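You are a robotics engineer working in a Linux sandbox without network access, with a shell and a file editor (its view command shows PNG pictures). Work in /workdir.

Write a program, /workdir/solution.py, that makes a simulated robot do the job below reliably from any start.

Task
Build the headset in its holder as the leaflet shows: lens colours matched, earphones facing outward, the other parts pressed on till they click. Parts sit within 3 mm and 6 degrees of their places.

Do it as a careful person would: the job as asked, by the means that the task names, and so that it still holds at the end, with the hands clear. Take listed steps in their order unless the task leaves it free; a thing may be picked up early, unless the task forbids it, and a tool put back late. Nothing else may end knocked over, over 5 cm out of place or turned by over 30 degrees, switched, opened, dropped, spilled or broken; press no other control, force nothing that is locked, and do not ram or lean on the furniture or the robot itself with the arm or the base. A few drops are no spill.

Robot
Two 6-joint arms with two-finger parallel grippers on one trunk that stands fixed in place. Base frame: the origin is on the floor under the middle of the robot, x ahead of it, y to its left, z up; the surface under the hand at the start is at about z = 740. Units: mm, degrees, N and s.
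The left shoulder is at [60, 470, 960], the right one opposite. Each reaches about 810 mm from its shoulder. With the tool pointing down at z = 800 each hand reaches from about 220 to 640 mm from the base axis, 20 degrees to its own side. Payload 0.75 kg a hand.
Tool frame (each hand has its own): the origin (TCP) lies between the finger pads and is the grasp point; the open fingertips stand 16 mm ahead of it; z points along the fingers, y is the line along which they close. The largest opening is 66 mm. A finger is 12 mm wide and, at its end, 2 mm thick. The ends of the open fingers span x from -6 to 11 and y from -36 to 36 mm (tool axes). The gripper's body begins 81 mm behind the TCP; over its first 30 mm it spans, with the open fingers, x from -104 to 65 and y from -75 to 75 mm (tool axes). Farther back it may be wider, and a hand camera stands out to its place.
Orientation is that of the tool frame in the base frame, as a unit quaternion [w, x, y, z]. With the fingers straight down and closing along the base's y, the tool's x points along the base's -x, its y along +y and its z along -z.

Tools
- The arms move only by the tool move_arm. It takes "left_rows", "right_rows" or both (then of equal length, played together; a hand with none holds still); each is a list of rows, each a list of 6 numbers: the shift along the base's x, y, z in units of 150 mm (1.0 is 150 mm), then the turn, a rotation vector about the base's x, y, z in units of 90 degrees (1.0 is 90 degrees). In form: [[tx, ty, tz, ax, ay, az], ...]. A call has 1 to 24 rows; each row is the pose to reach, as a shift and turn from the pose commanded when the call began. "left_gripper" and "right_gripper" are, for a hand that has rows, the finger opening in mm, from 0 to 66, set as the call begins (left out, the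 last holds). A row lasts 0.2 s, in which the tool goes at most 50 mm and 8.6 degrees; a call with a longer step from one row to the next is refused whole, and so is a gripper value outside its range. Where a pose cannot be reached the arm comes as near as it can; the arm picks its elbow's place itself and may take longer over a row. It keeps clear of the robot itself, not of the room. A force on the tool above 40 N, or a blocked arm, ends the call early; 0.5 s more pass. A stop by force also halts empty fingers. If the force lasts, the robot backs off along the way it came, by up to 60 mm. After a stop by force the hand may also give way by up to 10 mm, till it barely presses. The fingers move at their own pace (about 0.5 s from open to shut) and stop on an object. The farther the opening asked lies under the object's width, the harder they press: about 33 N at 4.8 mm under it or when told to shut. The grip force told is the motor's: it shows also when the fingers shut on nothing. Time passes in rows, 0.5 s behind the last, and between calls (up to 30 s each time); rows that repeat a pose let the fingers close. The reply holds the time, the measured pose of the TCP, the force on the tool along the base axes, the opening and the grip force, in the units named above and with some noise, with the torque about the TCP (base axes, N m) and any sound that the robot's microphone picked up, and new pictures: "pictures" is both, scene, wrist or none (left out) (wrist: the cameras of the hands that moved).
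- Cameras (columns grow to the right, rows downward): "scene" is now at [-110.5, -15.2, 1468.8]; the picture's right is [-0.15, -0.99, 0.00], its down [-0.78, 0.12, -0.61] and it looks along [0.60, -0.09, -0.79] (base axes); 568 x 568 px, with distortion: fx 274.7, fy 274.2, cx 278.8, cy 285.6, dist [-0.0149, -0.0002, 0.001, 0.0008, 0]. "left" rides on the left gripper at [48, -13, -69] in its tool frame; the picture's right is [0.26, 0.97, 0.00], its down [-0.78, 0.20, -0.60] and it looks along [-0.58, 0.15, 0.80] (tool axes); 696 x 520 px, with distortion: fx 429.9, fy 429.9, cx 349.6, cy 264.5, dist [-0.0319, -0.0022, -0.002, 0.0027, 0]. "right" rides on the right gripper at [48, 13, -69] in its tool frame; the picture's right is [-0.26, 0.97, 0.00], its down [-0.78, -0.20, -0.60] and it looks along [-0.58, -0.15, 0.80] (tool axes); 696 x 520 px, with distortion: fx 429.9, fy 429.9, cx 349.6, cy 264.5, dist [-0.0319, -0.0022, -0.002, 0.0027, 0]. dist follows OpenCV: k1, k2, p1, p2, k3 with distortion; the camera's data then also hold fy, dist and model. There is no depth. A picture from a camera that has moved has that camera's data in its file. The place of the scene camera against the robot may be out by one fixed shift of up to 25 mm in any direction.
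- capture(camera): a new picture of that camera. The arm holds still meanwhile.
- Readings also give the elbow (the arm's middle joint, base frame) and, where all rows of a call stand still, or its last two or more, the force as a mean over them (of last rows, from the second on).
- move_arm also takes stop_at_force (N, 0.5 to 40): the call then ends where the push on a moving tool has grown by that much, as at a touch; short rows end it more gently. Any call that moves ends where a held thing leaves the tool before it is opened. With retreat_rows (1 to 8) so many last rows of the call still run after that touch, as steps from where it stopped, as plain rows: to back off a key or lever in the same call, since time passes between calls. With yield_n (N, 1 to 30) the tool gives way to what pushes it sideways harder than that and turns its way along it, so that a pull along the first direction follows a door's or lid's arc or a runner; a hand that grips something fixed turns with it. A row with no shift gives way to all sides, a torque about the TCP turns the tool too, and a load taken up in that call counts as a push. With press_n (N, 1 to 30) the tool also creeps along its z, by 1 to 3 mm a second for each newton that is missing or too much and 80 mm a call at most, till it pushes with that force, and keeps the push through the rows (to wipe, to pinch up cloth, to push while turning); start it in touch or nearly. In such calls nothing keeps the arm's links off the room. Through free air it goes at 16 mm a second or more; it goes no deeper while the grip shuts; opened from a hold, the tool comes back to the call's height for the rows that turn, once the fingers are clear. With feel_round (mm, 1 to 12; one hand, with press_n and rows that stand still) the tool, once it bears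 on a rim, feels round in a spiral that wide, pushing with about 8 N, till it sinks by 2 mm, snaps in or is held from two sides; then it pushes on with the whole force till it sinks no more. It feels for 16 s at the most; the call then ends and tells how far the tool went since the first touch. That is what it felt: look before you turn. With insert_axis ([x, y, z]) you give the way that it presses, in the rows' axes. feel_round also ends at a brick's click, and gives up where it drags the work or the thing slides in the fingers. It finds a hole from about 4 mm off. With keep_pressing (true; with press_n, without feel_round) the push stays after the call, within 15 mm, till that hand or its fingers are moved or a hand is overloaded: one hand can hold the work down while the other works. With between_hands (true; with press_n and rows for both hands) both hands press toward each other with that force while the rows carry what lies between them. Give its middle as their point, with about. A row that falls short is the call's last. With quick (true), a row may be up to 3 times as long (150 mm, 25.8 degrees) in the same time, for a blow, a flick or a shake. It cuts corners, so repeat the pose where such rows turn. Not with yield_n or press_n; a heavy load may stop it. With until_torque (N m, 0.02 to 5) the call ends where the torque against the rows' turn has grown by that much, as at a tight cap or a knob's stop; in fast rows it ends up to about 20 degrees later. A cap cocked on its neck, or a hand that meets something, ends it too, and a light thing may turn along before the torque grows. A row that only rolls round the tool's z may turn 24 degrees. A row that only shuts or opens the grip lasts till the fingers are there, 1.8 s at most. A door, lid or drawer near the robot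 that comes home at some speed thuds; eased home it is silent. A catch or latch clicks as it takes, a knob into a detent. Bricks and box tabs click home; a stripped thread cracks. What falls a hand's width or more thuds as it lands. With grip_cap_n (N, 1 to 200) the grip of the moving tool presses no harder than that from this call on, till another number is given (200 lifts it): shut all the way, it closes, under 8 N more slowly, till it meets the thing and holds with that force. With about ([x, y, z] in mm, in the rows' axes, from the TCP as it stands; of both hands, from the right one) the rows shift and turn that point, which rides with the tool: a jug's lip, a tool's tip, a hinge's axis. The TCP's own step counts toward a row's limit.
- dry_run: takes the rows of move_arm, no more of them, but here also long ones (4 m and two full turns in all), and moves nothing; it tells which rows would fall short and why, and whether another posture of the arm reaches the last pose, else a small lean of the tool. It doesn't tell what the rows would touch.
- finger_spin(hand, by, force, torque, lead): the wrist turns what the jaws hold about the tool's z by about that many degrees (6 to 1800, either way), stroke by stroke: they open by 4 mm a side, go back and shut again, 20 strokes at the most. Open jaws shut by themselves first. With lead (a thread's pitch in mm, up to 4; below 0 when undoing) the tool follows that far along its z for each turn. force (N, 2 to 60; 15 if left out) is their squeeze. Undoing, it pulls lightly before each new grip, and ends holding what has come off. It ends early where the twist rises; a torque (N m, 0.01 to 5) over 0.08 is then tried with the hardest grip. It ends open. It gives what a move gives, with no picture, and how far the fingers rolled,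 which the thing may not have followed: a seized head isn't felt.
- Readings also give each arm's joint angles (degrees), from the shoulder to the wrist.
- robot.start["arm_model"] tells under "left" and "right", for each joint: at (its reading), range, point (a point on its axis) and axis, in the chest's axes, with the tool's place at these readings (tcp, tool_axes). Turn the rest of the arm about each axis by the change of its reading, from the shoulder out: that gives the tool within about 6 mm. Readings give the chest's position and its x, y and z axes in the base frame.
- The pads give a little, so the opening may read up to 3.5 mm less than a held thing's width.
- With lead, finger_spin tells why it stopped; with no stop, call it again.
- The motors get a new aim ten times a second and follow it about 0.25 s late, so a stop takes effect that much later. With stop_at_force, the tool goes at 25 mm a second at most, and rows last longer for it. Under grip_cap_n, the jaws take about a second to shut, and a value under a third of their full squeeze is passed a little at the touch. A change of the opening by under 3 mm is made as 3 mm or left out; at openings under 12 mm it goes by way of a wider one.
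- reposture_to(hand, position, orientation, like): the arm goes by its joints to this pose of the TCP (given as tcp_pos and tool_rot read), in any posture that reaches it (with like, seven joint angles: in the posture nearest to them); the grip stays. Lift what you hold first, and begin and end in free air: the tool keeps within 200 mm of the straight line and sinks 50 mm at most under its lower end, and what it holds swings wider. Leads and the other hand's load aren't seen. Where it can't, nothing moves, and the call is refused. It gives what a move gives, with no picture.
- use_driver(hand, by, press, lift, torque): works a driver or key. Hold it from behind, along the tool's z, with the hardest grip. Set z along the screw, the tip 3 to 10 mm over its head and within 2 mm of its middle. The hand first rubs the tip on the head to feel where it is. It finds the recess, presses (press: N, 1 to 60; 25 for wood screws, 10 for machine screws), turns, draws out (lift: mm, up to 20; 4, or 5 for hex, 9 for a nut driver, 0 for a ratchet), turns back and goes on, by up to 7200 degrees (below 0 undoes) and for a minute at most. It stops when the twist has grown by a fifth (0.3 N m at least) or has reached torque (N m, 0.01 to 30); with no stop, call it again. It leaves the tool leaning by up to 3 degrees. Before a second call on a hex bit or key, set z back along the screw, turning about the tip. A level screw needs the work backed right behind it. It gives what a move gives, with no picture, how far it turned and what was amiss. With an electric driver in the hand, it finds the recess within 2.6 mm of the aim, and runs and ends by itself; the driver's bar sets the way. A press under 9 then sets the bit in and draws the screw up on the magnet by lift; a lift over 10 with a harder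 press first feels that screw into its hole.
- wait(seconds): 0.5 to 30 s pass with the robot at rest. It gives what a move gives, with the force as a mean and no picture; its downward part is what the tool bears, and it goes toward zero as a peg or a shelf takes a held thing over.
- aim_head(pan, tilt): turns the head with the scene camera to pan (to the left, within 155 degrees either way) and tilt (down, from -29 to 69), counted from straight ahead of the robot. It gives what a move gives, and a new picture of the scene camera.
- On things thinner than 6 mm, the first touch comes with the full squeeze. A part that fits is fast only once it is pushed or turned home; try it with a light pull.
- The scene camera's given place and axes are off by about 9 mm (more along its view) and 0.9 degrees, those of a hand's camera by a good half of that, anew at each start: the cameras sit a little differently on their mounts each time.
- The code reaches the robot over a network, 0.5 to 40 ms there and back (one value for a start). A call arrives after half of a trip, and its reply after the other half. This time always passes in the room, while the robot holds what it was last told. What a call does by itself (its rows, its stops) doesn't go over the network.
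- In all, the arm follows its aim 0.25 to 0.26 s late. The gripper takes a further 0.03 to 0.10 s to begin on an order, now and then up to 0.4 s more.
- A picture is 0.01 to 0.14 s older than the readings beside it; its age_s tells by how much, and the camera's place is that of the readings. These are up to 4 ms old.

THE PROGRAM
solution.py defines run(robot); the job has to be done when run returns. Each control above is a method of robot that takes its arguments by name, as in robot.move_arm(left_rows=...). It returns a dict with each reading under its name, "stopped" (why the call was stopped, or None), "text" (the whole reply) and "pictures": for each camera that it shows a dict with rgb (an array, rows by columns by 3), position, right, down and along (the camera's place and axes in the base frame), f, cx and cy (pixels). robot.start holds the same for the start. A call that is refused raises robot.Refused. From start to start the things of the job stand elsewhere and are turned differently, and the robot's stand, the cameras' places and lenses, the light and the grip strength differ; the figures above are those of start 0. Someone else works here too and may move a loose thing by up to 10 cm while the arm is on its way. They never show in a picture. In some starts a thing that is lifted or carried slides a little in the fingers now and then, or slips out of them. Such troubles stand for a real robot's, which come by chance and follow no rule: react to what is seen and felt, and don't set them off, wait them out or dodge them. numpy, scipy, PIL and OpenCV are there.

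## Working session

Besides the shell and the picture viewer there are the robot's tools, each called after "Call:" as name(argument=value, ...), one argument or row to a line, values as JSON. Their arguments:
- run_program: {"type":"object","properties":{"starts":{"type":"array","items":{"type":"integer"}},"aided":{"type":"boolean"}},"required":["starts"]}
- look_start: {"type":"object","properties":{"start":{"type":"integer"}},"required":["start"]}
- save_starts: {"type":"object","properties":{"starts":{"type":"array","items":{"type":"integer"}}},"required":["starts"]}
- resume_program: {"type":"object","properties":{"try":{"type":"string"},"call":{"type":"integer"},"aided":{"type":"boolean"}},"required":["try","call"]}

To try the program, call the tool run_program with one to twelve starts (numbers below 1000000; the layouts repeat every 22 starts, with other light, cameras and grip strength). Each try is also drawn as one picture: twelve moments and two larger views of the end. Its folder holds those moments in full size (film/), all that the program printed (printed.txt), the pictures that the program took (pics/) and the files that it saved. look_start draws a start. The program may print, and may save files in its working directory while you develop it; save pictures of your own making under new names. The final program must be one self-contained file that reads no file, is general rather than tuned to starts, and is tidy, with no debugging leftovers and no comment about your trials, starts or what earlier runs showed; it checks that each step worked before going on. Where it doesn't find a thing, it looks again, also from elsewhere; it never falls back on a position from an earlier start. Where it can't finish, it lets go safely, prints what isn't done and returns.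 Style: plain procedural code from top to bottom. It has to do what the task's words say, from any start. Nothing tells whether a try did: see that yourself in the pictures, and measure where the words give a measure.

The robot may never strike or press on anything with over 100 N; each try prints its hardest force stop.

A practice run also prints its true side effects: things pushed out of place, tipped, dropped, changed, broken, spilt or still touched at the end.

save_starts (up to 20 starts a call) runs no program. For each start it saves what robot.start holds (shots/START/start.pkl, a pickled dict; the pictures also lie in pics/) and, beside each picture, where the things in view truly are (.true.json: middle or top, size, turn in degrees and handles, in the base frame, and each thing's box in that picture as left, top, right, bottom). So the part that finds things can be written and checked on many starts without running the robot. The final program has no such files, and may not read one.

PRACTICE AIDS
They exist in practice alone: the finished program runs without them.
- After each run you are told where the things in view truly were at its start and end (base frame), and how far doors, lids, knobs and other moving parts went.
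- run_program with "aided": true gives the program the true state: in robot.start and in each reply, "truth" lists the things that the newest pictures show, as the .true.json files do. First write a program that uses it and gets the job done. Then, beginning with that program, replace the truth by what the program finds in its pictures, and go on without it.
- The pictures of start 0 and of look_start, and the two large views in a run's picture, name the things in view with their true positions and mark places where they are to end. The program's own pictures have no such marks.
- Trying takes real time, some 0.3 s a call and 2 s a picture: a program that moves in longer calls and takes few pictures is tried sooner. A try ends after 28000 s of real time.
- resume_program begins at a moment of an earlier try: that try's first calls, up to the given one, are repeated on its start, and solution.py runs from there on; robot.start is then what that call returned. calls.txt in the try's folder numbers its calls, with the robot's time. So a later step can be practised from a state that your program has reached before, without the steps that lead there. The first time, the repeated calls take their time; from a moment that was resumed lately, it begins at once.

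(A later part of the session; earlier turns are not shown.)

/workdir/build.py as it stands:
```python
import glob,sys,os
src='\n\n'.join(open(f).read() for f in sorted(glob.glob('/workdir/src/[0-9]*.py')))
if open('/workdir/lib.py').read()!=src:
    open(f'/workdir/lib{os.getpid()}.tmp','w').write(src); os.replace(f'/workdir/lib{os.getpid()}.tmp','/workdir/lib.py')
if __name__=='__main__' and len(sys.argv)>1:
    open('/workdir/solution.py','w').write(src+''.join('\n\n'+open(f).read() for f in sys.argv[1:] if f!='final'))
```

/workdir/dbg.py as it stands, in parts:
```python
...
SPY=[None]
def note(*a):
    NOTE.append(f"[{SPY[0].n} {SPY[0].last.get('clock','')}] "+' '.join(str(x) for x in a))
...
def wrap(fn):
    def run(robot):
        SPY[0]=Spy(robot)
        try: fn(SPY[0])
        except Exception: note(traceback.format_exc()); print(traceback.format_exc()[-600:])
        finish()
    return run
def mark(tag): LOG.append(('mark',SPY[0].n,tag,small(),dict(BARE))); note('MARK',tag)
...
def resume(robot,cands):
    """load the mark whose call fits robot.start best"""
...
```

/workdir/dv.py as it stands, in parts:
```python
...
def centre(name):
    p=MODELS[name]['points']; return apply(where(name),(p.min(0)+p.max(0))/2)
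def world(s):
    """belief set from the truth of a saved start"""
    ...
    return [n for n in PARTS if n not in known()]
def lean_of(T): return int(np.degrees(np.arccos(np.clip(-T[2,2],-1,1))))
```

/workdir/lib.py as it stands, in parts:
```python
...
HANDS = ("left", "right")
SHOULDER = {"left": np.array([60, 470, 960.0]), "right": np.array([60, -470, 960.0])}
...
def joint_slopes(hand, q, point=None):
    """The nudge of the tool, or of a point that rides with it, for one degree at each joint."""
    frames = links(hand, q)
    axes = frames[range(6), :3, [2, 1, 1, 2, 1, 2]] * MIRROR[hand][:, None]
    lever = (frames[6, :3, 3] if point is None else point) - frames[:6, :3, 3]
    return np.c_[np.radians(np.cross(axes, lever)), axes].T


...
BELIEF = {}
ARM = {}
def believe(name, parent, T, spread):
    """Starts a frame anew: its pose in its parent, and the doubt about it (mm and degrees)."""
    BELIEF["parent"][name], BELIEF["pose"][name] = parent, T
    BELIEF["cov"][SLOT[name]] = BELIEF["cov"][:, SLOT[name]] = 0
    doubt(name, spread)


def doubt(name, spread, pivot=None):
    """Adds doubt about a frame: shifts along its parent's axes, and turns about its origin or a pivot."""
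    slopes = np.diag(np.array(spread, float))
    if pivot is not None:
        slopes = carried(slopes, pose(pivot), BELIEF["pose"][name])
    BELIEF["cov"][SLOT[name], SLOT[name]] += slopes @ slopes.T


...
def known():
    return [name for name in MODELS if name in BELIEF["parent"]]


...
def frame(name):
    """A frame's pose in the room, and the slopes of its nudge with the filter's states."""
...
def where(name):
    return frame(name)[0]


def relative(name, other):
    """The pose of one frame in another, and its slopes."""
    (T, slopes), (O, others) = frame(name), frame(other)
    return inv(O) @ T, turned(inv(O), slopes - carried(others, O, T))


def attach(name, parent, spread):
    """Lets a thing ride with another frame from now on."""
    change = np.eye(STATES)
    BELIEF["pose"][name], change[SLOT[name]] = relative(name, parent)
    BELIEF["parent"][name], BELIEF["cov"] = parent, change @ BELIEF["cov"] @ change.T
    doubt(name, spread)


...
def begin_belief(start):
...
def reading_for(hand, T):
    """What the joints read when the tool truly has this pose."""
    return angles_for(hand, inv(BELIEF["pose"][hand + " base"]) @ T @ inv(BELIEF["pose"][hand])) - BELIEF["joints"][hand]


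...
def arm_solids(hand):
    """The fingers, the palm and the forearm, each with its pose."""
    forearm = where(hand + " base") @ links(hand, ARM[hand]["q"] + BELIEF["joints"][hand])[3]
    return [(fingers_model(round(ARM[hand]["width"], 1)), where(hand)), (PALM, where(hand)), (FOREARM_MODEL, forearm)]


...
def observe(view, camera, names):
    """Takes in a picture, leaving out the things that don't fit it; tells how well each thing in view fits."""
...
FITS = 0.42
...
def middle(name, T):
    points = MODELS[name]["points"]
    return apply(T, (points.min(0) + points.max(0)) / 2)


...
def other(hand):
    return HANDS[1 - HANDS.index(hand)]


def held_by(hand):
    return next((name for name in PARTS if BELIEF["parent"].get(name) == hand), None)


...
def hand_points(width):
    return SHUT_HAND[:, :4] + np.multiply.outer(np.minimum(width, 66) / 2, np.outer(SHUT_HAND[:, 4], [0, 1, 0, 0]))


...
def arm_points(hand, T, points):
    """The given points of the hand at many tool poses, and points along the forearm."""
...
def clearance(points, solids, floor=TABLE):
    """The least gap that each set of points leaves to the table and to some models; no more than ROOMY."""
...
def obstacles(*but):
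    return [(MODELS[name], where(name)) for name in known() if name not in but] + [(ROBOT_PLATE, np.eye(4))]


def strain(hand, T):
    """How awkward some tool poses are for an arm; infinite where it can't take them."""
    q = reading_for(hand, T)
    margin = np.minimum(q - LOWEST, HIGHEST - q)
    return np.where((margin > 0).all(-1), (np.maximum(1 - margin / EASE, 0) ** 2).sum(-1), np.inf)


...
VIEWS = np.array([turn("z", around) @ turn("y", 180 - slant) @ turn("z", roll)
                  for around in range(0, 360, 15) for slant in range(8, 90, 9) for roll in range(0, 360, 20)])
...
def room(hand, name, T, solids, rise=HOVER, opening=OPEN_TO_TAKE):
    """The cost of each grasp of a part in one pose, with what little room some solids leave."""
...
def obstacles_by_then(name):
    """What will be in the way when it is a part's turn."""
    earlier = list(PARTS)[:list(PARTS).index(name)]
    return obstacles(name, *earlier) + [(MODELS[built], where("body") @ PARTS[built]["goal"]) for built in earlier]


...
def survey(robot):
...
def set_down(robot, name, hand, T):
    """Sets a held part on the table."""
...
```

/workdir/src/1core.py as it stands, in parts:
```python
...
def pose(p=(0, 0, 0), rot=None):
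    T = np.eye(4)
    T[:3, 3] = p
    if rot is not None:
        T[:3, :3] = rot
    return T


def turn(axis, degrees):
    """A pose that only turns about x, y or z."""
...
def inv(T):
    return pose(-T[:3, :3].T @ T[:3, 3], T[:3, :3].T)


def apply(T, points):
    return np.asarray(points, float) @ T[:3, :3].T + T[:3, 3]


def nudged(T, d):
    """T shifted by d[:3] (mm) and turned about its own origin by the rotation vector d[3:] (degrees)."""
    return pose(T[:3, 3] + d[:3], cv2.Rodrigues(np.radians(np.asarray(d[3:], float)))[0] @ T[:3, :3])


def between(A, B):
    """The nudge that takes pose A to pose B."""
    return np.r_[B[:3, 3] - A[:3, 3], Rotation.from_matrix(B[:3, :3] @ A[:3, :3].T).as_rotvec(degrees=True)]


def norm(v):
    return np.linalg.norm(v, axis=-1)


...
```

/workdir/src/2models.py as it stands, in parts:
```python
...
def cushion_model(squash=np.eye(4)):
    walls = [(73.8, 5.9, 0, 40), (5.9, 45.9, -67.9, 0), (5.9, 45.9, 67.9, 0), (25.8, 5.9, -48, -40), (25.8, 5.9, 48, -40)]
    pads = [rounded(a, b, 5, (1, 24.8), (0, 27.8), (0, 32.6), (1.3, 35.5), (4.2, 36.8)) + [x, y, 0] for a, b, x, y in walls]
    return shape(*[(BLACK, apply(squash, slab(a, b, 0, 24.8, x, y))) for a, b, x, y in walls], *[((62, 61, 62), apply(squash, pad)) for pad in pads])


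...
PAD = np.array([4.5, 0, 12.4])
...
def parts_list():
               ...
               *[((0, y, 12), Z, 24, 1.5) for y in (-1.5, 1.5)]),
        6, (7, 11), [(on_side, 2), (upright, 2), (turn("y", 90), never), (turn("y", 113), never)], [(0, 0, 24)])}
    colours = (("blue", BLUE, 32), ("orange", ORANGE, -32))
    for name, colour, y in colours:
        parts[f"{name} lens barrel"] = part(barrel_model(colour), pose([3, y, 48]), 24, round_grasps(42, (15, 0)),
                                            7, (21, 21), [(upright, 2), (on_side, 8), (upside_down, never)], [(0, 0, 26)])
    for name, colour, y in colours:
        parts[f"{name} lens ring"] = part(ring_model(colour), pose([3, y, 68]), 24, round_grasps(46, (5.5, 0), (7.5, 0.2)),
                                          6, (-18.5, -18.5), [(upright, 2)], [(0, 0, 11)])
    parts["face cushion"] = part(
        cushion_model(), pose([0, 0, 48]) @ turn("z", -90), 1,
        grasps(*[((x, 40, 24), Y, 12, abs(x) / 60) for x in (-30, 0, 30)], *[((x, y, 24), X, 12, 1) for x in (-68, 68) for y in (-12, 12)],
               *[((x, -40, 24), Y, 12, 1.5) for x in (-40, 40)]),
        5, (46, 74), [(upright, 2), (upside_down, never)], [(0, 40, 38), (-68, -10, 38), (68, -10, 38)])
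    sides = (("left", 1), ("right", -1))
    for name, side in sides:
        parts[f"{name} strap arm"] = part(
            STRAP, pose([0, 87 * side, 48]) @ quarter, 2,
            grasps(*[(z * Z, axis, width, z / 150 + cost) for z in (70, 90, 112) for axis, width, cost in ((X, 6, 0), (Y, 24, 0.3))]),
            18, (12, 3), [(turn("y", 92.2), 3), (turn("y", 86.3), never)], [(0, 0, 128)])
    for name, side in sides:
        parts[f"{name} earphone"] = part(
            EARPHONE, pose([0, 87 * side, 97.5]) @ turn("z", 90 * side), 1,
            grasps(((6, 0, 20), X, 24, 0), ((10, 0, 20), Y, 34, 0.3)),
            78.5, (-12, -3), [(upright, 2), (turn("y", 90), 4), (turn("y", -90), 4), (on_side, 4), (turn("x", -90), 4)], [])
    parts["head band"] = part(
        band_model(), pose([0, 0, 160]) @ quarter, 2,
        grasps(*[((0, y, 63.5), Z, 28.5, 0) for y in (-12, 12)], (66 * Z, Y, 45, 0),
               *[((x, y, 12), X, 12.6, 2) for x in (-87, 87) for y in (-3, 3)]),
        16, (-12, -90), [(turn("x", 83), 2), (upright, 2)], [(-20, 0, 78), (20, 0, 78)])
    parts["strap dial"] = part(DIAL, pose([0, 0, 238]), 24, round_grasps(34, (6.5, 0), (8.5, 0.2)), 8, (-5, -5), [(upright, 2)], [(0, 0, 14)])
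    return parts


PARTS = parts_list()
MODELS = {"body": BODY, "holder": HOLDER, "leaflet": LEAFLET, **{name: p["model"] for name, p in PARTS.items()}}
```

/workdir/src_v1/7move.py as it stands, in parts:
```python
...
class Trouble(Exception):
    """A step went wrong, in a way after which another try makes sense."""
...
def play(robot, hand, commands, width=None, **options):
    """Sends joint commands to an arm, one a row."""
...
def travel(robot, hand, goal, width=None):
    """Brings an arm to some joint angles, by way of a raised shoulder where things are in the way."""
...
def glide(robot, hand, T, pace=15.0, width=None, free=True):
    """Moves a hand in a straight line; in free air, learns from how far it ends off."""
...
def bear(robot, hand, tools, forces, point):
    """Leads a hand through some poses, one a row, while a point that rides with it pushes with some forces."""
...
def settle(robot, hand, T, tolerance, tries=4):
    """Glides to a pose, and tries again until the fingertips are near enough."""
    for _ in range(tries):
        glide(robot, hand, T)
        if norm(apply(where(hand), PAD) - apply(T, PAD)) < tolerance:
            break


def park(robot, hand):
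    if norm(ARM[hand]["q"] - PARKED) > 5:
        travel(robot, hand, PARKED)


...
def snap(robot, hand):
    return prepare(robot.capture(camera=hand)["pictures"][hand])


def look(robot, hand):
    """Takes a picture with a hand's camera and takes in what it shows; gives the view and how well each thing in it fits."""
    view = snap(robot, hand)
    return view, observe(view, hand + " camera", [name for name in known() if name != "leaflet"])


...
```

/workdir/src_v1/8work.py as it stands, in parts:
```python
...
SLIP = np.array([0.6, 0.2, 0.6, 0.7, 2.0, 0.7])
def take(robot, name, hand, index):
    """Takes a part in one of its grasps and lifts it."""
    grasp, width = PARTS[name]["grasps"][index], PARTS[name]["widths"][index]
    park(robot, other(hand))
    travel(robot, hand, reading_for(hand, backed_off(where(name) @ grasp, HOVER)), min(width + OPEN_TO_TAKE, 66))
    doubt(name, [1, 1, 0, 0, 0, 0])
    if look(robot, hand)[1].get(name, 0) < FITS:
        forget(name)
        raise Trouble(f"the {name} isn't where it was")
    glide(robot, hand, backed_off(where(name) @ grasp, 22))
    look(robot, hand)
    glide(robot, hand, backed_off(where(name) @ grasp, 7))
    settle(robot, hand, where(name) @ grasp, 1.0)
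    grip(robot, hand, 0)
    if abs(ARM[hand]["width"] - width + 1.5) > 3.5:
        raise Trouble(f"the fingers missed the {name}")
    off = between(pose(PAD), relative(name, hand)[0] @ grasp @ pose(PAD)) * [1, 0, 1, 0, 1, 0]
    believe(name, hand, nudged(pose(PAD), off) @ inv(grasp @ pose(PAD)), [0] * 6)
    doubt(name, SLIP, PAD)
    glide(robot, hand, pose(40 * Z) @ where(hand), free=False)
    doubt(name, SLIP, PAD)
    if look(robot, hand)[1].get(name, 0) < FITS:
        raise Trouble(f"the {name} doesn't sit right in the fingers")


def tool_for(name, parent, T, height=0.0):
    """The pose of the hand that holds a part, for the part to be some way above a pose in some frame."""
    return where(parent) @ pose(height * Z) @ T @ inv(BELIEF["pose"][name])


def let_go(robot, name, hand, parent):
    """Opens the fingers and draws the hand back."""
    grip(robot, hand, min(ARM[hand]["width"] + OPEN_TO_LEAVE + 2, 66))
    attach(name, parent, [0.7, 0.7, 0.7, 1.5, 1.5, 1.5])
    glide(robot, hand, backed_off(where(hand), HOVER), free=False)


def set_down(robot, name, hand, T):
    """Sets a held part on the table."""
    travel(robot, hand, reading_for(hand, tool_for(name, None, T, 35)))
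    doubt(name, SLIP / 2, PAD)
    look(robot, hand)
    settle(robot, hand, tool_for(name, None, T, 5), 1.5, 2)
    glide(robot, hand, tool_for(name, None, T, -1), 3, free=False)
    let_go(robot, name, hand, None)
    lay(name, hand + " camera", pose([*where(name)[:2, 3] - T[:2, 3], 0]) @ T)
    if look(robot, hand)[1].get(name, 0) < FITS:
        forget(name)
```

```bash
cd /workdir && export OMP_NUM_THREADS=1 && cat > src/9fit.py <<'E'
# ---------------------------------------------------------------- fitting a part
# The joints are too soft to aim a part into a socket with half a millimetre of play. So the part is leant, set on the rim
# beside its place, slid along until its low side is caught, and only then set straight and pressed home.

ASIDE = 2.5
GENTLE = {"arm": (4, 1.5), "earphone": (4, 2), "band": (5, 2), "dial": (5, 2)}
FIRMEST = 31.0


def leant(name, way):
    """The lean (rotation vector, degrees) with which a part is slid in some direction, and how much that raises it."""
    mouth = PARTS[name]["mouth"]
    if PARTS[name]["round"]:
        slope, raised = way * np.clip(2.0 / mouth, -0.19, 0.19), 0.0
    else:
        slope = np.sign(way) * np.clip(1.3 / mouth, -0.11, 0.11) * [1, name != "head band"]
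        raised = np.ptp(np.abs(slope * mouth))
    return np.degrees([-slope[1], slope[0], 0]), raised


def off_place(T, shift, lean):
    return nudged(T, np.r_[shift, lean])


def ways_to_slide(name, hand, T):
    """Level directions in which to slide a part into its place, the best first."""
    outward = (where("body") @ T)[:2, 3] - SHOULDER[hand][:2]
    outward /= norm(outward)
    if PARTS[name]["round"]:
        ways = np.array([apply(turn("z", a), [*outward, 0])[:2] for a in (0, 180, 40, -40, 140, -140)])
    else:
        ways = np.array([(1, 1), (1, -1), (-1, 1), (-1, -1)], float)
    tools = np.array([tool_for(name, "body", off_place(T, [*(-ASIDE * way), PARTS[name]["depth"]], leant(name, way)[0])) for way in ways])
    gaps = clearance(arm_points(hand, tools, hand_points(ARM[hand]["width"])), obstacles(name))
    along = ways @ outward / norm(ways)
    return ways[np.argsort(strain(hand, tools) + (np.maximum(4 - gaps, 0) / 2) ** 2 + 2 * (1 - np.abs(along)) - 0.2 * along)]


def off_by(name, T):
    return between(T, relative(name, "body")[0])


def catch(robot, name, hand, T, way):
    """Sets a held part on the rim of its place, slides it in and sets it straight."""
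    depth, (lean, raised), (down, across) = PARTS[name]["depth"], leant(name, way), GENTLE.get(name.split()[-1], (6, 4))
    start = np.r_[-ASIDE * way, depth + raised]
    glide(robot, hand, tool_for(name, "body", off_place(T, start + 7 * Z, lean)))
    look(robot, hand)
    settle(robot, hand, tool_for(name, "body", off_place(T, start + 3 * Z, lean)), 1.5, 2)
    sunk, loaded, slid, straight = (np.interp(range(1, 21), span, [0, 1]) for span in ((0, 3), (3, 6), (6, 13), (13, 20)))
    tools = [tool_for(name, "body", off_place(T, np.r_[way * (s * (ASIDE + 1) - ASIDE), start[2] + 3 - 3.5 * d - r * raised], lean * (1 - r)))
             for d, s, r in zip(sunk, slid, straight)]
    forces = [np.r_[across * s * way / norm(way), -down * n] for n, s in zip(loaded, slid)]
    for phase in (slice(0, 6), slice(6, 13), slice(13, 20)):
        bear(robot, hand, tools[phase], forces[phase], BELIEF["pose"][name][:3, 3])
    check_grip(robot, name, hand)


def sink(robot, hand, tool, point, drop, force, rock=0.0):
    """Leads a hand down toward a pose, while a point that rides with it rocks a little and pushes with some force.
    The arm learns from how far to the side it ends."""
    pivot, count = pose(apply(tool, point)), 6 + int(abs(drop) / 5)
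    height = apply(where(hand), point)[2] - pivot[2, 3]
    tools = [off_place(pivot, (height - drop * t) * Z, rock * np.sin(np.pi * t) * np.r_[np.cos(7 * t), np.sin(7 * t), 0]) @ inv(pivot) @ tool
             for t in np.linspace(0, 1, count + 1)[1:]]
    bear(robot, hand, tools, [-force * min(1, 0.6 + k / 8) * Z for k in range(count)], point)
    aside = (apply(tool, PAD) - apply(where(hand), PAD)) * [1, 1, 0]
    aside *= np.clip(norm(aside) - 1, 0, 2) / (norm(aside) + 1e-6)
    ARM[hand]["bias"] += np.linalg.solve(joint_slopes(hand, ARM[hand]["q"]), np.r_[aside, 0, 0, 0])


def lower(robot, name, hand, T, drop, force):
    rock = min(1.0, 25 / np.abs(PARTS[name]["mouth"]).max())
    sink(robot, hand, tool_for(name, "body", T), BELIEF["pose"][name][:3, 3], drop, force, rock)


def press_held(robot, name, hand, T):
    """Presses a held part ever harder until it clicks, as long as it goes in at all."""
    for force in (12, 18, 24, 30, 35, 40, 45):
        if ARM[hand]["clicked"] or norm(ARM[hand]["force"]) > FIRMEST or force > 15 and off_by(name, T)[2] > PARTS[name]["depth"] - 1:
            break
        lower(robot, name, hand, T, 1, force)
    lower(robot, name, hand, T, -1, 3)


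def fingertip(tool):
    """The lowest point of the shut fingers' end, in the tool's frame."""
    return np.array([4.5, 0, 15.4]) + np.multiply.outer(np.clip(-tool[..., 2, 0] / 0.03, -5, 5), X)


def poking(hand, point, solids):
    """The easiest tool poses in which a hand's fingertips stand on a point, and their costs."""
    tools = pose(point) @ VIEWS
    tools[:, :3, 3] -= np.einsum("nij,nj->ni", tools[:, :3, :3], fingertip(tools))
    cost = np.maximum(strain(hand, tools), strain(hand, pose(25 * Z) @ tools)) + (np.degrees(np.arccos(-tools[:, 2, 2])) / 40) ** 2
    order = np.argsort(cost)[:300]
    gap = clearance(arm_points(hand, pose(6 * Z) @ tools[order], hand_points(0)), solids)
    cost = cost[order] + np.where(gap > 2, np.maximum(5 - gap, 0), np.inf)
    return tools[order[np.argsort(cost)]], np.sort(cost)


def press_with_fingertips(robot, name):
    """Presses a part that sits in its place until it clicks: with one hand, or a wide one with both, one at either end."""
    points = sorted(apply(where(name), PARTS[name]["press"]), key=lambda point: -point[1])
    hands = HANDS if len(points) > 1 else [min(HANDS, key=lambda hand: poking(hand, points[0], obstacles())[1][0])]
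    tools = {}
    for hand, point in zip(hands, points):
        if len(hands) == 1 or not tools:
            park(robot, other(hand))
        some, cost = poking(hand, point, obstacles() + arm_solids(other(hand)))
        if not np.isfinite(cost[0]):
            raise Trouble(f"the {hand} hand can't press on the {name}")
        tools[hand] = inv(where(name)) @ some[0]
        travel(robot, hand, reading_for(hand, pose(25 * Z) @ some[0]), 0)
        look(robot, hand)
        settle(robot, hand, pose(4 * Z) @ where(name) @ tools[hand], 1.5, 3)
        sink(robot, hand, where(name) @ tools[hand], fingertip(some[0]), 4, 5)
        ARM[hand]["clicked"] = False
    for force, hand in itertools.product((10, 15, 20, 25, 30, 35, 40), hands):
        if not any(ARM[hand]["clicked"] for hand in hands) and norm(ARM[hand]["force"]) < FIRMEST:
            sink(robot, hand, where(name) @ tools[hand], fingertip(where(hand)), 1, force)
    for hand in hands:
        sink(robot, hand, where(name) @ tools[hand], fingertip(where(hand)), -1, 3)
    for hand in hands:
        glide(robot, hand, pose(30 * Z) @ where(hand), free=False)
    return any(ARM[hand]["clicked"] for hand in hands)


def fit(robot, name, hand, T):
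    """Brings a held part to its place and presses it home."""
    depth, snaps = PARTS[name]["depth"], len(PARTS[name]["press"])
    travel(robot, hand, reading_for(hand, tool_for(name, "body", T, depth + 25)))
    check_grip(robot, name, hand)
    ARM[hand]["clicked"] = False
    for way in ways_to_slide(name, hand, T)[[0, 0, 1, 1, 2]]:
        catch(robot, name, hand, T, way)
        lower(robot, name, hand, T, off_by(name, T)[2] - depth + 2, 7)
        if depth > 10 and off_by(name, T)[2] < depth - 2:
            lower(robot, name, hand, T, off_by(name, T)[2] - 3, 4)
        if snaps == 1:
            press_held(robot, name, hand, T)
        else:
            lower(robot, name, hand, T, 2, 6)
        check_grip(robot, name, hand)
        if ARM[hand]["clicked"] or off_by(name, T)[2] < 3.5:
            let_go(robot, name, hand, "body")
            believe(name, "body", T, [0.4, 0.4, 0.7, 0.7, 0.7, 0.7])
            look(robot, hand)
            if snaps and not ARM[hand]["clicked"] and not press_with_fingertips(robot, name):
                raise Trouble(f"the {name} doesn't click")
            return
        glide(robot, hand, tool_for(name, "body", T, depth + 10), free=False)
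        check_grip(robot, name, hand)
    raise Trouble(f"the {name} doesn't go in")
E
python3 - <<'E'
p='/workdir/src/2models.py'; s=open(p).read()
s=s.replace("[(0, 40, 38), (-68, -10, 38), (68, -10, 38)]","[(-68, 0, 38), (68, 0, 38)]").replace("[(-20, 0, 78), (20, 0, 78)]","[(16, 0, 78)]").replace("[(upright, 2)], [(0, 0, 11)])","[(upright, 2)], [(21, 0, 11)])")
open(p,'w').write(s)
p='/workdir/src/8work.py'; s=open(p).read()
s=s.replace('''    doubt(name, SLIP, PAD)
    glide(robot, hand, pose(40 * Z) @ where(hand), free=False)
    doubt(name, SLIP, PAD)
    if look(robot, hand)[1].get(name, 0) < FITS:
        raise Trouble(f"the {name} doesn't sit right in the fingers")
''','''    if name == "face cushion":
        MODELS[name] = cushion_model(grasp @ np.diag([1, min(1, (ARM[hand]["width"] + 1) / width), 1, 1]) @ inv(grasp))
    doubt(name, 2 * SLIP, PAD)
    glide(robot, hand, pose(40 * Z) @ where(hand), free=False)
    if check_grip(robot, name, hand) < FITS:
        raise Trouble(f"the {name} doesn't sit right in the fingers")


def check_grip(robot, name, hand):
    """Looks how a held part sits in the fingers, allowing for a slip; tells how well it fits the picture."""
    view, before, tried = snap(robot, hand), copy.deepcopy(BELIEF), []
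    for slip in (1, 4):
        BELIEF.update(copy.deepcopy(before))
        doubt(name, slip * SLIP, PAD)
        tried.append((observe(view, hand + " camera", in_sight()).get(name, 0), copy.deepcopy(BELIEF)))
        if tried[0][0] > 0.55:
            break
    fit, belief = tried[-1] if tried[-1][0] > max(tried[0][0] + 0.08, FITS) else tried[0]
    BELIEF.update(belief)
    return fit
''')
s=s.replace('''    attach(name, parent, [0.7, 0.7, 0.7, 1.5, 1.5, 1.5])
''','''    attach(name, parent, [0.7, 0.7, 0.7, 1.5, 1.5, 1.5])
    MODELS[name] = PARTS[name]["model"]
''')
s=s.replace('''    doubt(name, SLIP / 2, PAD)
    look(robot, hand)
    settle(robot, hand, tool_for(name, None, T, 5), 1.5, 2)''','''    check_grip(robot, name, hand)
    settle(robot, hand, tool_for(name, None, T, 5), 1.5, 2)''')
open(p,'w').write(s)
p='/workdir/src/7move.py'; s=open(p).read()
s=s.replace('''def look(robot, hand):''','''def in_sight():
    return [name for name in known() if name != "leaflet"]


def look(robot, hand):''').replace('''observe(view, hand + " camera", [name for name in known() if name != "leaflet"])''','''observe(view, hand + " camera", in_sight())''')
open(p,'w').write(s)
E
cat > t_poke.py <<'E'
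from dv import *
for s in range(22):
    world(s)
    for n in list(PARTS):
        if n in list(PARTS)[:6]: believe(n,'body',PARTS[n]['goal'],[0]*6)
    pts=sorted(apply(where('face cushion'),PARTS['face cushion']['press']),key=lambda p:-p[1]); out=[]
    for h,p in zip(HANDS,pts):
        T,c=poking(h,p,obstacles()+arm_solids(other(h))); ARM[h]['q']=reading_for(h,T[0]); ARM[h]['width']=0
        out.append((round(float(c[0]),1),lean_of(T[0]),ARM[h]['q'].round(0)))
    print(s,where('body')[:2,3],*out,clearance(arm_points('right',where('right')[None],hand_points(0)),arm_solids('left')))
E
python3 t_poke.py
```

```text
0 [ 447. -115.] (0.4, 25, array([  50.,   50.,   56.,   14.,   51., -111.])) (0.0, 7, array([36., 39., 74.,  1., 75., 46.])) [10.45]
1 [547.  85.] (0.0, 7, array([ 33.,  48.,  56.,   2.,  68., -72.])) (0.8, 34, array([ 45.,  54.,  53.,  -0.,  38., 120.])) [7.76]
2 [ 497. -115.] (0.8, 34, array([ 48.,  52.,  57.,  12.,  37., 120.])) (0.0, 7, array([  35.,   47.,   59.,   -3.,   81., -104.])) [12.]
3 [497. -65.] (0.4, 16, array([ 47.,  55.,  45.,  -1.,  63., 102.])) (0.0, 7, array([  40.,   44.,   65.,   -7.,   67., -102.])) [12.]
4 [597.  35.] (0.4, 25, array([  33.,   51.,   56.,    7.,   48., -116.])) (0.8, 34, array([ 38.,  55.,  50.,   6.,  40., 109.])) [12.]
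5 [497.  35.] (0.0, 7, array([ 39.,  48.,  56.,   5.,  69., -38.])) (0.2, 16, array([ 45.,  49.,  56.,  -0.,  58., 120.])) [6.8]
6 [547.  35.] (0.2, 16, array([38., 48., 57., -8., 59., 87.])) (0.4, 25, array([  42.,   51.,   55.,    2.,   48., -104.])) [12.]
7 [497.  35.] (0.0, 7, array([ 39.,  48.,  56.,   5.,  69., -38.])) (0.2, 16, array([ 45.,  49.,  56.,  -0.,  58., 120.])) [6.8]
8 [497.  35.] (0.0, 7, array([ 39.,  48.,  56.,   5.,  69., -38.])) (0.2, 16, array([ 45.,  49.,  56.,  -0.,  58., 120.])) [6.8]
9 [497.  35.] (0.0, 7, array([ 39.,  48.,  56.,   5.,  69., -38.])) (0.2, 16, array([ 45.,  49.,  56.,  -0.,  58., 120.])) [6.8]
10 [ 497. -115.] (0.8, 34, array([ 48.,  52.,  57.,  12.,  37., 120.])) (0.0, 7, array([  35.,   47.,   59.,   -3.,   81., -104.])) [12.]
11 [ 547. -115.] (1.2, 44, array([  44.,   56.,   54.,   23.,   30., -111.])) (0.0, 7, array([ 29.,  46.,  60.,   4.,  67., -32.])) [12.]
12 [547.  35.] (0.2, 16, array([38., 48., 57., -8., 59., 87.])) (0.4, 25, array([  42.,   51.,   55.,    2.,   48., -104.])) [12.]
13 [497. -65.] (0.4, 16, array([ 47.,  55.,  45.,  -1.,  63., 102.])) (0.0, 7, array([  40.,   44.,   65.,   -7.,   67., -102.])) [12.]
14 [547. -15.] (0.4, 25, array([37., 50., 58., 13., 49., 71.])) (0.2, 16, array([  38.,   50.,   55.,    2.,   59., -108.])) [12.]
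15 [547. -15.] (0.4, 25, array([37., 50., 58., 13., 49., 71.])) (0.2, 16, array([  38.,   50.,   55.,    2.,   59., -108.])) [12.]
16 [497.  35.] (0.0, 7, array([ 39.,  48.,  56.,   5.,  69., -38.])) (0.2, 16, array([ 45.,  49.,  56.,  -0.,  58., 120.])) [6.8]
17 [497. -65.] (0.4, 16, array([ 47.,  55.,  45.,  -1.,  63., 102.])) (0.0, 7, array([  40.,   44.,   65.,   -7.,   67., -102.])) [12.]
18 [497.  85.] (0.0, 7, array([ 35.,  41.,  70.,   6.,  63., -63.])) (0.4, 25, array([ 48.,  51.,  55.,  -2.,  48., 104.])) [5.48]
19 [497. -15.] (0.2, 16, array([40., 49., 56., 11., 61., 41.])) (0.0, 7, array([ 41.,  48.,  57.,   1.,  67., 116.])) [12.]
20 [547. -15.] (0.4, 25, array([37., 50., 58., 13., 49., 71.])) (0.2, 16, array([  38.,   50.,   55.,    2.,   59., -108.])) [12.]
21 [497. -65.] (0.4, 16, array([ 47.,  55.,  45.,  -1.,  63., 102.])) (0.0, 7, array([  40.,   44.,   65.,   -7.,   67., -102.])) [12.]
```

```bash
cd /workdir && export OMP_NUM_THREADS=1 && python3 - <<'E'
p='/workdir/src/9fit.py'; s=open(p).read()
old=s[s.index("def poking"):s.index("def press_with_fingertips")]
new='''def poking(hand, point):
    """The cost of the easiest tool pose in which a hand, leaning to its own side, has its fingertips on a point; and that pose."""
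    tools = pose(point) @ VIEWS
    tools[:, :3, 3] -= np.einsum("nij,nj->ni", tools[:, :3, :3], fingertip(tools))
    cost = np.maximum(strain(hand, tools), strain(hand, pose(25 * Z) @ tools)) + (np.degrees(np.arccos(-tools[:, 2, 2])) / 40) ** 2
    cost += 6 * np.maximum(0.35 + np.sign(SHOULDER[hand][1]) * tools[:, 1, 2], 0)
    order = np.argsort(cost)[:300]
    points = arm_points(hand, pose(6 * Z) @ tools[order], hand_points(0))
    gap = np.minimum(clearance(points, obstacles()), clearance(points + [0, 0, 0, 25], arm_solids(other(hand))))
    cost = cost[order] + np.where(gap > 2, np.maximum(5 - gap, 0), np.inf)
    return cost.min(), tools[order[cost.argmin()]]


'''
s=s.replace(old,new)
old=s[s.index("    hands = HANDS if len(points) > 1"):s.index('        look(robot, hand)\n        settle(robot, hand, pose(4 * Z)')]
new='''    hands, tools = HANDS if len(points) > 1 else [min(HANDS, key=lambda hand: poking(hand, points[0])[0])], {}
    park(robot, other(hands[0]))
    for hand, point in zip(hands, points):
        cost, tool = poking(hand, point)
        if not np.isfinite(cost):
            raise Trouble(f"the {hand} hand can't press on the {name}")
        tools[hand] = inv(where(name)) @ tool
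        travel(robot, hand, reading_for(hand, pose(25 * Z) @ tool), 0)
'''
s=s.replace(old,new).replace("fingertip(some[0]), 4, 5)","fingertip(tool), 4, 5)")
open(p,'w').write(s)
p='/workdir/t_poke.py'; s=open(p).read()
s=s.replace("T,c=poking(h,p,obstacles()+arm_solids(other(h))); ARM[h]['q']=reading_for(h,T[0])","c,T=poking(h,p); ARM[h]['q']=reading_for(h,T)").replace("float(c[0])","float(c)").replace("lean_of(T[0]),ARM[h]['q'].round(0)","lean_of(T)")
open(p,'w').write(s)
E
python3 t_poke.py | cut -c1-70 | head -22 | paste - -
cat >> dbg.py <<'E'
def trz(name):
    ts=[t for t in (SPY[0].last.get('truth') or []) if t['name'] in name]
    if name in BELIEF['parent'] and len(ts)>1: c=middle(name,where(name)); ts=[min(ts,key=lambda t:norm(c-t['centre']))]
    return ' '.join(f"<{t['centre'][0]:.0f},{t['centre'][1]:.0f},{t['centre'][2]:.0f} y{t['yaw']:.0f} t{t['tilt']} f{t['foot_top_z'][0]:.0f}>" for t in ts)
CUR={}
def state(hand):
    n=CUR.get('name')
    if not n or n not in BELIEF['parent']: return ''
    o=off_by(n,CUR['T']).round(1) if 'T' in CUR and BELIEF['parent'][n] else ''
    return f"{o} {trz(n)} {trz('headset body')}"
def spy(fn,pre=None,post=None):
    def g(*a,**k):
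        if pre: pre(*a,**k)
        r=fn(*a,**k)
        if post: post(r,*a,**k)
        return r
    return g
def _fit(robot,name,hand,T): CUR.update(name=name,T=T); note('FIT',name,hand,'lean',int(np.degrees(np.arccos(-tool_for(name,'body',T)[2,2])))); mark('fit '+name)
fit=spy(fit,_fit)
bear=spy(bear,None,lambda r,robot,hand,tools,forces,point:note('  bear',hand[0],round(-forces[-1][2]),np.round(ARM[hand]['force']),state(hand),r.get('heard','')))
catch=spy(catch,lambda robot,name,hand,T,way:note(' catch',way.round(1)))
check_grip=spy(check_grip,None,lambda r,robot,name,hand:note(' grip',round(r,2),ARM[hand]['width'],state(hand)))
let_go=spy(let_go,None,lambda r,robot,name,hand,parent:note(' let go',state(hand)))
def _take(robot,name,hand,i): CUR.clear(); CUR['name']=name; note('TAKE',name,hand,i)
take=spy(take,_take)
press_with_fingertips=spy(press_with_fingertips,lambda robot,name:mark('poke '+name),lambda r,robot,name:note(' poked',r))
next_move=spy(next_move,None,lambda r,name,early=False:note('PLAN',name,round(float(r[0]),2),r[1:4],r[4][:3,3].round(0)))
E
cat > e7.py <<'E'
def main(robot):
    if robot.start['clock']>1:
        tag=resume(robot,RUNS)
        for h in HANDS: ARM[h]['clicked']=False; ARM[h].setdefault('force',np.zeros(3))
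    else:
        begin_belief(robot.start); survey(robot); note('missing',[n for n in PARTS if n not in known()]); mark('surveyed')
    for name in PARTS:
        if name not in known() or BELIEF['parent'][name]=='body': continue
        try:
            if BELIEF['parent'][name] in HANDS:
                hand=BELIEF['parent'][name]; R=inv(where('body'))@where(name); n=len(PARTS[name]['twins'])
                T=min((PARTS[name]['goal']@turn('z',360*k/n) for k in range(n)),key=lambda G:norm(between(G,R)[3:]))
            else:
              mark('begin '+name)
              for k in range(4):
                cost,hand,i,par,T=next_move(name)
                if not np.isfinite(cost): raise Trouble('no way')
                take(robot,name,hand,i)
                if par: break
                set_down(robot,name,hand,T)
            fit(robot,name,hand,T); print(name[:12],end=', ')
        except Trouble as e:
            note('TROUBLE',e); print('TROUBLE',e)
            if held_by(hand) or 'click' not in str(e): return
RUNS=['014_start0','014_start2','014_start5','014_start21']
run=wrap(main)
E
python3 build.py dbg.py e7.py && python3 -c "import solution"
```

```text
0 [ 447. -115.] (0.4, 25) (0.4, 25) [12.]	1 [547.  85.] (0.4, 25) (0.8, 34) [12.]
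2 [ 497. -115.] (0.8, 34) (0.4, 25) [12.]	3 [497. -65.] (0.4, 25) (0.4, 25) [12.]
4 [597.  35.] (0.4, 25) (0.8, 34) [12.]	5 [497.  35.] (0.4, 25) (0.4, 25) [12.]
6 [547.  35.] (0.4, 25) (0.4, 25) [12.]	7 [497.  35.] (0.4, 25) (0.4, 25) [12.]
8 [497.  35.] (0.4, 25) (0.4, 25) [12.]	9 [497.  35.] (0.4, 25) (0.4, 25) [12.]
10 [ 497. -115.] (0.8, 34) (0.4, 25) [12.]	11 [ 547. -115.] (1.2, 44) (0.4, 25) [12.]
12 [547.  35.] (0.4, 25) (0.4, 25) [12.]	13 [497. -65.] (0.4, 25) (0.4, 25) [12.]
14 [547. -15.] (0.4, 25) (0.4, 25) [12.]	15 [547. -15.] (0.4, 25) (0.4, 25) [12.]
16 [497.  35.] (0.4, 25) (0.4, 25) [12.]	17 [497. -65.] (0.4, 25) (0.4, 25) [12.]
18 [497.  85.] (0.4, 25) (0.4, 25) [12.]	19 [497. -15.] (0.4, 25) (0.4, 25) [12.]
20 [547. -15.] (0.4, 25) (0.4, 25) [12.]	21 [497. -65.] (0.4, 25) (0.4, 25) [12.]
```

Call:
resume_program(
  try="014_start0",
  call=229,
  aided=true,
)

```text
start 0: the program ran to its end; ended at 541 s after 109 calls; force stops 0; side effects: none; picture: runs/015_start0/film.png
truly, at the start (base frame, mm): earphone middle [572.0, -159.0, 758.0], turned 63.0 degrees; earphone middle [314.0, -343.0, 758.0], turned 162.0 degrees; nose guard middle [361.0, -223.0, 747.0], turned 111.0 degrees; blue lens barrel middle [518.0, 152.0, 753.0], turned 31.0 degrees; orange lens barrel middle [330.0, -45.0, 753.0], turned 179.0 degrees; blue lens ring middle [381.0, 231.0, 745.0], turned -108.0 degrees; orange lens ring middle [238.0, -53.0, 745.0], turned -36.0 degrees; face cushion middle [372.0, 78.0, 759.0], turned -161.0 degrees; strap arm middle [367.0, -293.0, 808.0], turned 0.0 degrees; strap arm middle [427.0, -293.0, 808.0], turned 0.0 degrees; head band middle [545.0, -463.0, 761.0], turned -12.0 degrees; strap dial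 middle [523.0, -277.0, 747.0], turned -167.0 degrees; headset body middle [447.0, -115.0, 777.0], turned -90.0 degrees; leaflet middle [757.0, -48.0, 873.0], turned -97.0 degrees
truly, at the end (base frame, mm): earphone middle [607.0, -97.0, 758.0], turned 65.0 degrees; earphone middle [314.0, -343.0, 758.0], turned 162.0 degrees; nose guard middle [413.0, -115.0, 800.0], turned 91.0 degrees; blue lens barrel middle [450.0, -83.0, 801.0], turned 77.0 degrees; orange lens barrel middle [450.0, -147.0, 801.0], turned 179.0 degrees; blue lens ring middle [450.0, -83.0, 814.0], turned 177.0 degrees; orange lens ring middle [450.0, -147.0, 814.0], turned -36.0 degrees; face cushion middle [447.0, -115.0, 807.0], turned -90.0 degrees; strap arm middle [447.0, -28.0, 852.0], turned -90.0 degrees; strap arm middle [446.0, -202.0, 852.0], turned 89.0 degrees; head band middle [545.0, -463.0, 761.0], turned -12.0 degrees; strap dial middle [523.0, -277.0, 747.0], turned -167.0 degrees; headset body middle [447.0, -115.0, 777.0], turned -90.0 degrees; leaflet middle [757.0, -48.0, 873.0], turned -97.0 degrees
face cushion, left strap a, right strap , TROUBLE the left earphone isn't where it was
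```

```bash
cd /workdir && grep -v " obs " runs/015_start0/notes.txt | cut -c1-170; tail -3 runs/015_start0/notes.txt | cut -c1-200
```

```text
[0 363.7] resumed 014_start0 229 begin face cushion 0.47
[0 363.7] MARK begin face cushion
[0 363.7] PLAN face cushion 0.16 ('right', np.int64(109), 'body') [ 0.  0. 48.]
[0 363.7] TAKE face cushion right 109
[12 ]  grip 0.72 8.2  <370,76,793 y-161 t1 f773> <446,-114,777 y-90 t0 f748>
[12 ] FIT face cushion right lean 8
[12 ] MARK fit face cushion
[15 ]  grip 0.42 9.5 [ 0.4 -1.1 29.3 -0.1  0.1 -0.1] <448,-115,839 y-90 t2 f818> <446,-114,777 y-90 t0 f748>
[15 ]  catch [1. 1.]
[19 393.1]   bear r 6 [1. 2. 5.] [-3.2 -2.1  3.3 -1.   1.5  0.1] <445,-116,813 y-90 t2 f792> <446,-114,777 y-90 t0 f748> 
[20 395.3]   bear r 6 [-7. -4.  4.] [-0.3  0.2  0.5 -1.5  1.8 -0. ] <448,-113,810 y-90 t2 f789> <447,-114,777 y-90 t0 f748> 
[21 397.4]   bear r 6 [8. 5. 1.] [ 1.2  0.6 -1.1 -0.1 -0.2  0.2] <448,-114,809 y-90 t1 f789> <448,-114,777 y-90 t0 f748> 
[22 ]  grip 0.49 11.0 [ 1.5 -0.5  0.1 -2.6  0.9  0.3] <448,-114,809 y-90 t1 f789> <448,-114,777 y-90 t0 f748>
[23 401.1]   bear r 7 [-4. -4.  3.] [-0.  -1.4 -0.9 -0.5 -0.3  0.1] <446,-115,809 y-90 t1 f789> <447,-115,777 y-90 t0 f748> 
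[24 403.1]   bear r 6 [-5. -3.  7.] [ 0.5 -1.2 -0.9 -0.3 -0.2  0.1] <447,-115,809 y-90 t1 f788> <447,-115,777 y-90 t0 f748> 
[25 ]  grip 0.41 11.2 [ 0.9 -0.6 -1.7 -0.4 -0.3 -0. ] <447,-115,809 y-90 t1 f788> <447,-115,777 y-90 t0 f748>
[27 408.2]  let go [ 1.9  0.2 -2.  -0.3 -0.5 -0. ] <447,-115,808 y-90 t0 f789> <447,-115,777 y-90 t0 f748>
[28 ] MARK poke face cushion
[35 421.6]   bear l 5 [-0.  0.  9.] [ 0.3  0.3  1.1 -0.1 -0.6 -0.3] <447,-115,809 y-90 t2 f788> <447,-115,777 y-90 t0 f748> 
[40 428.9]   bear r 5 [ 2. -0. 10.] [ 0.1  0.   2.  -0.9 -0.3 -0.4] <447,-116,808 y-90 t0 f789> <447,-115,777 y-90 t0 f748> 
[41 430.8]   bear l 10 [-5.  6. 12.] [ 0.1  0.   2.  -0.9 -0.3 -0.4] <447,-115,808 y-90 t0 f788> <447,-115,777 y-90 t0 f748> 
[42 432.8]   bear r 10 [ 0.  0. 14.] [ 0.1  0.   2.  -0.9 -0.3 -0.4] <447,-116,808 y-90 t0 f789> <447,-115,777 y-90 t0 f748> 
[43 434.7]   bear l 15 [ 2. -2. 16.] [ 0.1  0.   2.  -0.9 -0.3 -0.4] <447,-115,807 y-90 t0 f788> <447,-115,777 y-90 t0 f748> snap
[44 436.6]   bear l 3 [-2.  2.  2.] [ 0.1  0.   2.  -0.9 -0.3 -0.4] <447,-115,807 y-90 t0 f788> <447,-115,777 y-90 t0 f748> 
[45 438.6]   bear r 3 [3. 1. 4.] [ 0.1  0.   2.  -0.9 -0.3 -0.4] <447,-115,807 y-90 t0 f788> <447,-115,777 y-90 t0 f748> 
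[47 441.3]  poked True
[47 441.3] MARK begin left strap arm
[47 441.3] PLAN left strap arm 0.81 ('right', np.int64(14), 'body') [ 0. 87. 48.]
[47 441.3] TAKE left strap arm right 14
[57 ]  grip 0.65 4.8  <366,-294,846 y0 t0 f782> <447,-115,777 y-90 t0 f748>
[57 ] FIT left strap arm right lean 15
[57 ] MARK fit left strap arm
[60 ]  grip 0.66 4.8 [-1.1 -1.4 41.4 -0.4  0.4 -0.2] <446,-29,894 y-90 t0 f830> <447,-115,777 y-90 t0 f748>
[60 ]  catch [-1. -1.]
[65 471.3]   bear r 4 [-1. -2.  1.] [ 2.4  0.5 16.9  6.  -6.2  0. ] <442,-35,868 y-90 t9 f803> <447,-115,777 y-90 t0 f748> 
[66 473.5]   bear r 4 [ 8.  9. -3.] [-1.3 -1.7 13.2  6.1 -5.9 -0.2] <439,-37,864 y-90 t10 f799> <446,-116,777 y-90 t0 f748> 
[67 475.6]   bear r 4 [-5. -6. -0.] [-2.7 -2.8 14.9 -0.1  0.2 -0.3] <444,-31,867 y-90 t2 f803> <446,-116,777 y-90 t0 f748> 
[68 ]  grip 0.6 4.9 [-0.7 -0.4 14.3  1.2 -1.  -0.1] <444,-31,867 y-90 t2 f803> <446,-116,777 y-90 t0 f748>
[69 478.0]   bear r 7 [-4. -6. -2.] [-2.5 -0.5  9.5 -0.2  0.3  0. ] <444,-29,862 y-90 t1 f798> <446,-116,777 y-90 t0 f748> 
[70 480.1]   bear r 4 [-7. -8. -1.] [-2.2  0.6  0.6 -0.3  0.1  0.5] <444,-28,853 y-90 t2 f789> <446,-116,777 y-90 t0 f748> 
[71 482.1]   bear r 12 [-6. -6.  9.] [-2.   1.1  0.2 -0.2  0.2  0.4] <444,-28,853 y-90 t2 f789> <446,-116,777 y-90 t0 f748> 
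[72 484.0]   bear r 18 [-5. -5. 16.] [-1.9  1.2 -0.2  0.   0.3  0.2] <445,-28,853 y-90 t2 f788> <446,-116,777 y-90 t0 f748> 
[73 486.0]   bear r 24 [-3. -5. 19.] [-0.5  0.8 -1.   0.2  0.2  0.2] <446,-29,852 y-90 t0 f788> <446,-116,777 y-90 t0 f748> snap
[74 487.9]   bear r 3 [-7. -9. -0.] [ 0.5  0.2 -0.4 -0.2  0.2  0.3] <447,-29,852 y-90 t0 f788> <446,-116,777 y-90 t0 f748> 
[75 ]  grip 0.58 4.9 [-0.3 -0.1 -0.8 -0.5  0.5 -0. ] <447,-29,852 y-90 t0 f788> <446,-116,777 y-90 t0 f748>
[77 490.9]  let go [ 0.1  0.4 -0.8 -0.4  0.4  0.1] <446,-29,852 y-90 t0 f788> <446,-116,777 y-90 t0 f748>
[78 ] MARK begin right strap arm
[78 ] PLAN right strap arm 0.58 ('right', np.int64(12), 'body') [  0. -87.  48.]
[78 ] TAKE right strap arm right 12
[88 ]  grip 0.76 4.8  <426,-294,847 y0 t0 f783> <446,-116,777 y-90 t0 f748>
[88 ] FIT right strap arm right lean 0
[88 ] MARK fit right strap arm
[90 ]  grip 0.75 4.8 [-0.6  0.  41.8 -0.6  0.2  0.4] <446,-202,893 y90 t0 f829> <446,-116,777 y-90 t0 f748>
[90 ]  catch [1. 1.]
[94 515.4]   bear r 4 [0. 1. 3.] [-2.1 -1.6 18.1 -6.1  6.1  0.1] <451,-198,869 y90 t8 f804> <446,-116,777 y-90 t0 f748> 
[95 517.6]   bear r 4 [-7. -6. -1.] [-0.5 -0.3 13.8 -6.6  6.5  0.1] <453,-196,865 y90 t9 f799> <446,-116,777 y-90 t0 f748> 
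[96 519.7]   bear r 4 [ 7.  5. -1.] [-0.1  1.  11.4 -0.2  0.4  0.3] <447,-201,863 y90 t0 f799> <447,-115,777 y-90 t0 f748> 
[97 ]  grip 0.65 4.8 [-0.3  0.3 11.  -0.4  0.4  0.6] <447,-201,863 y90 t0 f799> <447,-115,777 y-90 t0 f748>
[98 522.2]   bear r 7 [-4. -3. -1.] [-1.5 -1.8  8.6 -0.5  0.3 -0.1] <445,-203,861 y89 t0 f797> <446,-116,777 y-90 t0 f748> 
[99 524.4]   bear r 4 [-6. -5.  3.] [-1.1 -0.8  0.9 -0.2  0.1  0.2] <446,-203,853 y89 t1 f789> <446,-116,777 y-90 t0 f748> 
[100 526.3]   bear r 12 [-1. -2. 12.] [ 1.4  0.5  0.7 -0.2 -0.  -0.1] <448,-202,853 y89 t0 f789> <448,-115,777 y-90 t0 f748> 
[101 528.2]   bear r 18 [-2. -2. 17.] [ 2.2  0.8  0.3 -0.1 -0.5 -0. ] <448,-201,853 y89 t0 f789> <448,-114,777 y-90 t0 f748> 
[102 530.2]   bear r 24 [-2. -2. 22.] [ 0.3 -0.4 -1.6 -0.3 -0.1  0. ] <446,-202,852 y89 t0 f788> <447,-115,777 y-90 t0 f748> snap
[103 532.1]   bear r 3 [-4. -4.  3.] [ 0.3  0.2 -1.2  0.3 -0.4 -0.1] <446,-202,852 y89 t0 f788> <447,-115,777 y-90 t0 f748> 
[104 ]  grip 0.68 4.8 [ 0.1 -0.2 -1.  -0.1  0.2 -0.1] <446,-202,852 y89 t0 f788> <447,-115,777 y-90 t0 f748>
[106 536.0]  let go [-0.3  0.9 -0.8  0.1  0.3 -0.2] <446,-202,852 y89 t0 f788> <447,-115,777 y-90 t0 f748>
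[107 ] MARK begin left earphone
[107 ] PLAN left earphone 0.82 ('right', np.int64(182), 'body') [ 0. 87. 98.]
[107 ] TAKE left earphone right 182
[109 ] TROUBLE the left earphone isn't where it was
[107 ] TAKE left earphone right 182
[109 ] obs right camera {'body': 0.44, 'strap dial': 0.71, 'left earphone': 0.02, 'holder': 0.38}
[109 ] TROUBLE the left earphone isn't where it was
```

```bash
cd /workdir && export OMP_NUM_THREADS=1
cat > t_hard2.py <<'E'
from dv import *
import sys
for s in range(22):
    world(s); B=where('body')[:3,3]
    for n in PARTS:
        if n not in known(): print(s,'missing',n); continue
        now=[room(h,n,where(n),obstacles(n)).min() for h in HANDS]; later=[room(h,n,where(n),obstacles_by_then(n)).min() for h in HANDS]
        if min(later)>5 or min(now)>5:
            c=centre(n); 
            print(s,B[:2],n,(c-B)[:2].round(0),'now',np.round(now,1),'later',np.round(later,1),'dist',[int(norm((c-SHOULDER[h])[:2])) for h in HANDS], 'leaflet',(where('leaflet')[:2,3]-B[:2]).round(0))
E
python3 t_hard2.py
```

```text
1 [547.  85.] nose guard [102.  59.] now [inf inf] later [inf inf] dist [673, 850] leaflet [200.   0.]
3 [497. -65.] blue lens ring [118.  24.] now [inf inf] later [inf inf] dist [754, 701] leaflet [200.   0.]
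4 [597.  35.] strap dial [  25. -135.] now [inf inf] later [inf 0.8] dist [800, 672] leaflet [200.   0.]
6 [547.  35.] strap dial [  81. -148.] now [inf inf] later [inf 0.5] dist [813, 670] leaflet [200.   0.]
14 [547. -15.] right earphone [ 125. -140.] now [inf 1.1] later [inf inf] dist [874, 688] leaflet [200.   0.]
15 [547. -15.] strap dial [112. -71.] now [inf inf] later [inf inf] dist [817, 711] leaflet [200.   0.]
18 [497.  85.] nose guard [128. -13.] now [inf inf] later [inf inf] dist [691, 782] leaflet [200.   0.]
19 [497. -15.] blue lens ring [110.  13.] now [inf inf] later [inf inf] dist [722, 719] leaflet [200.   0.]
```

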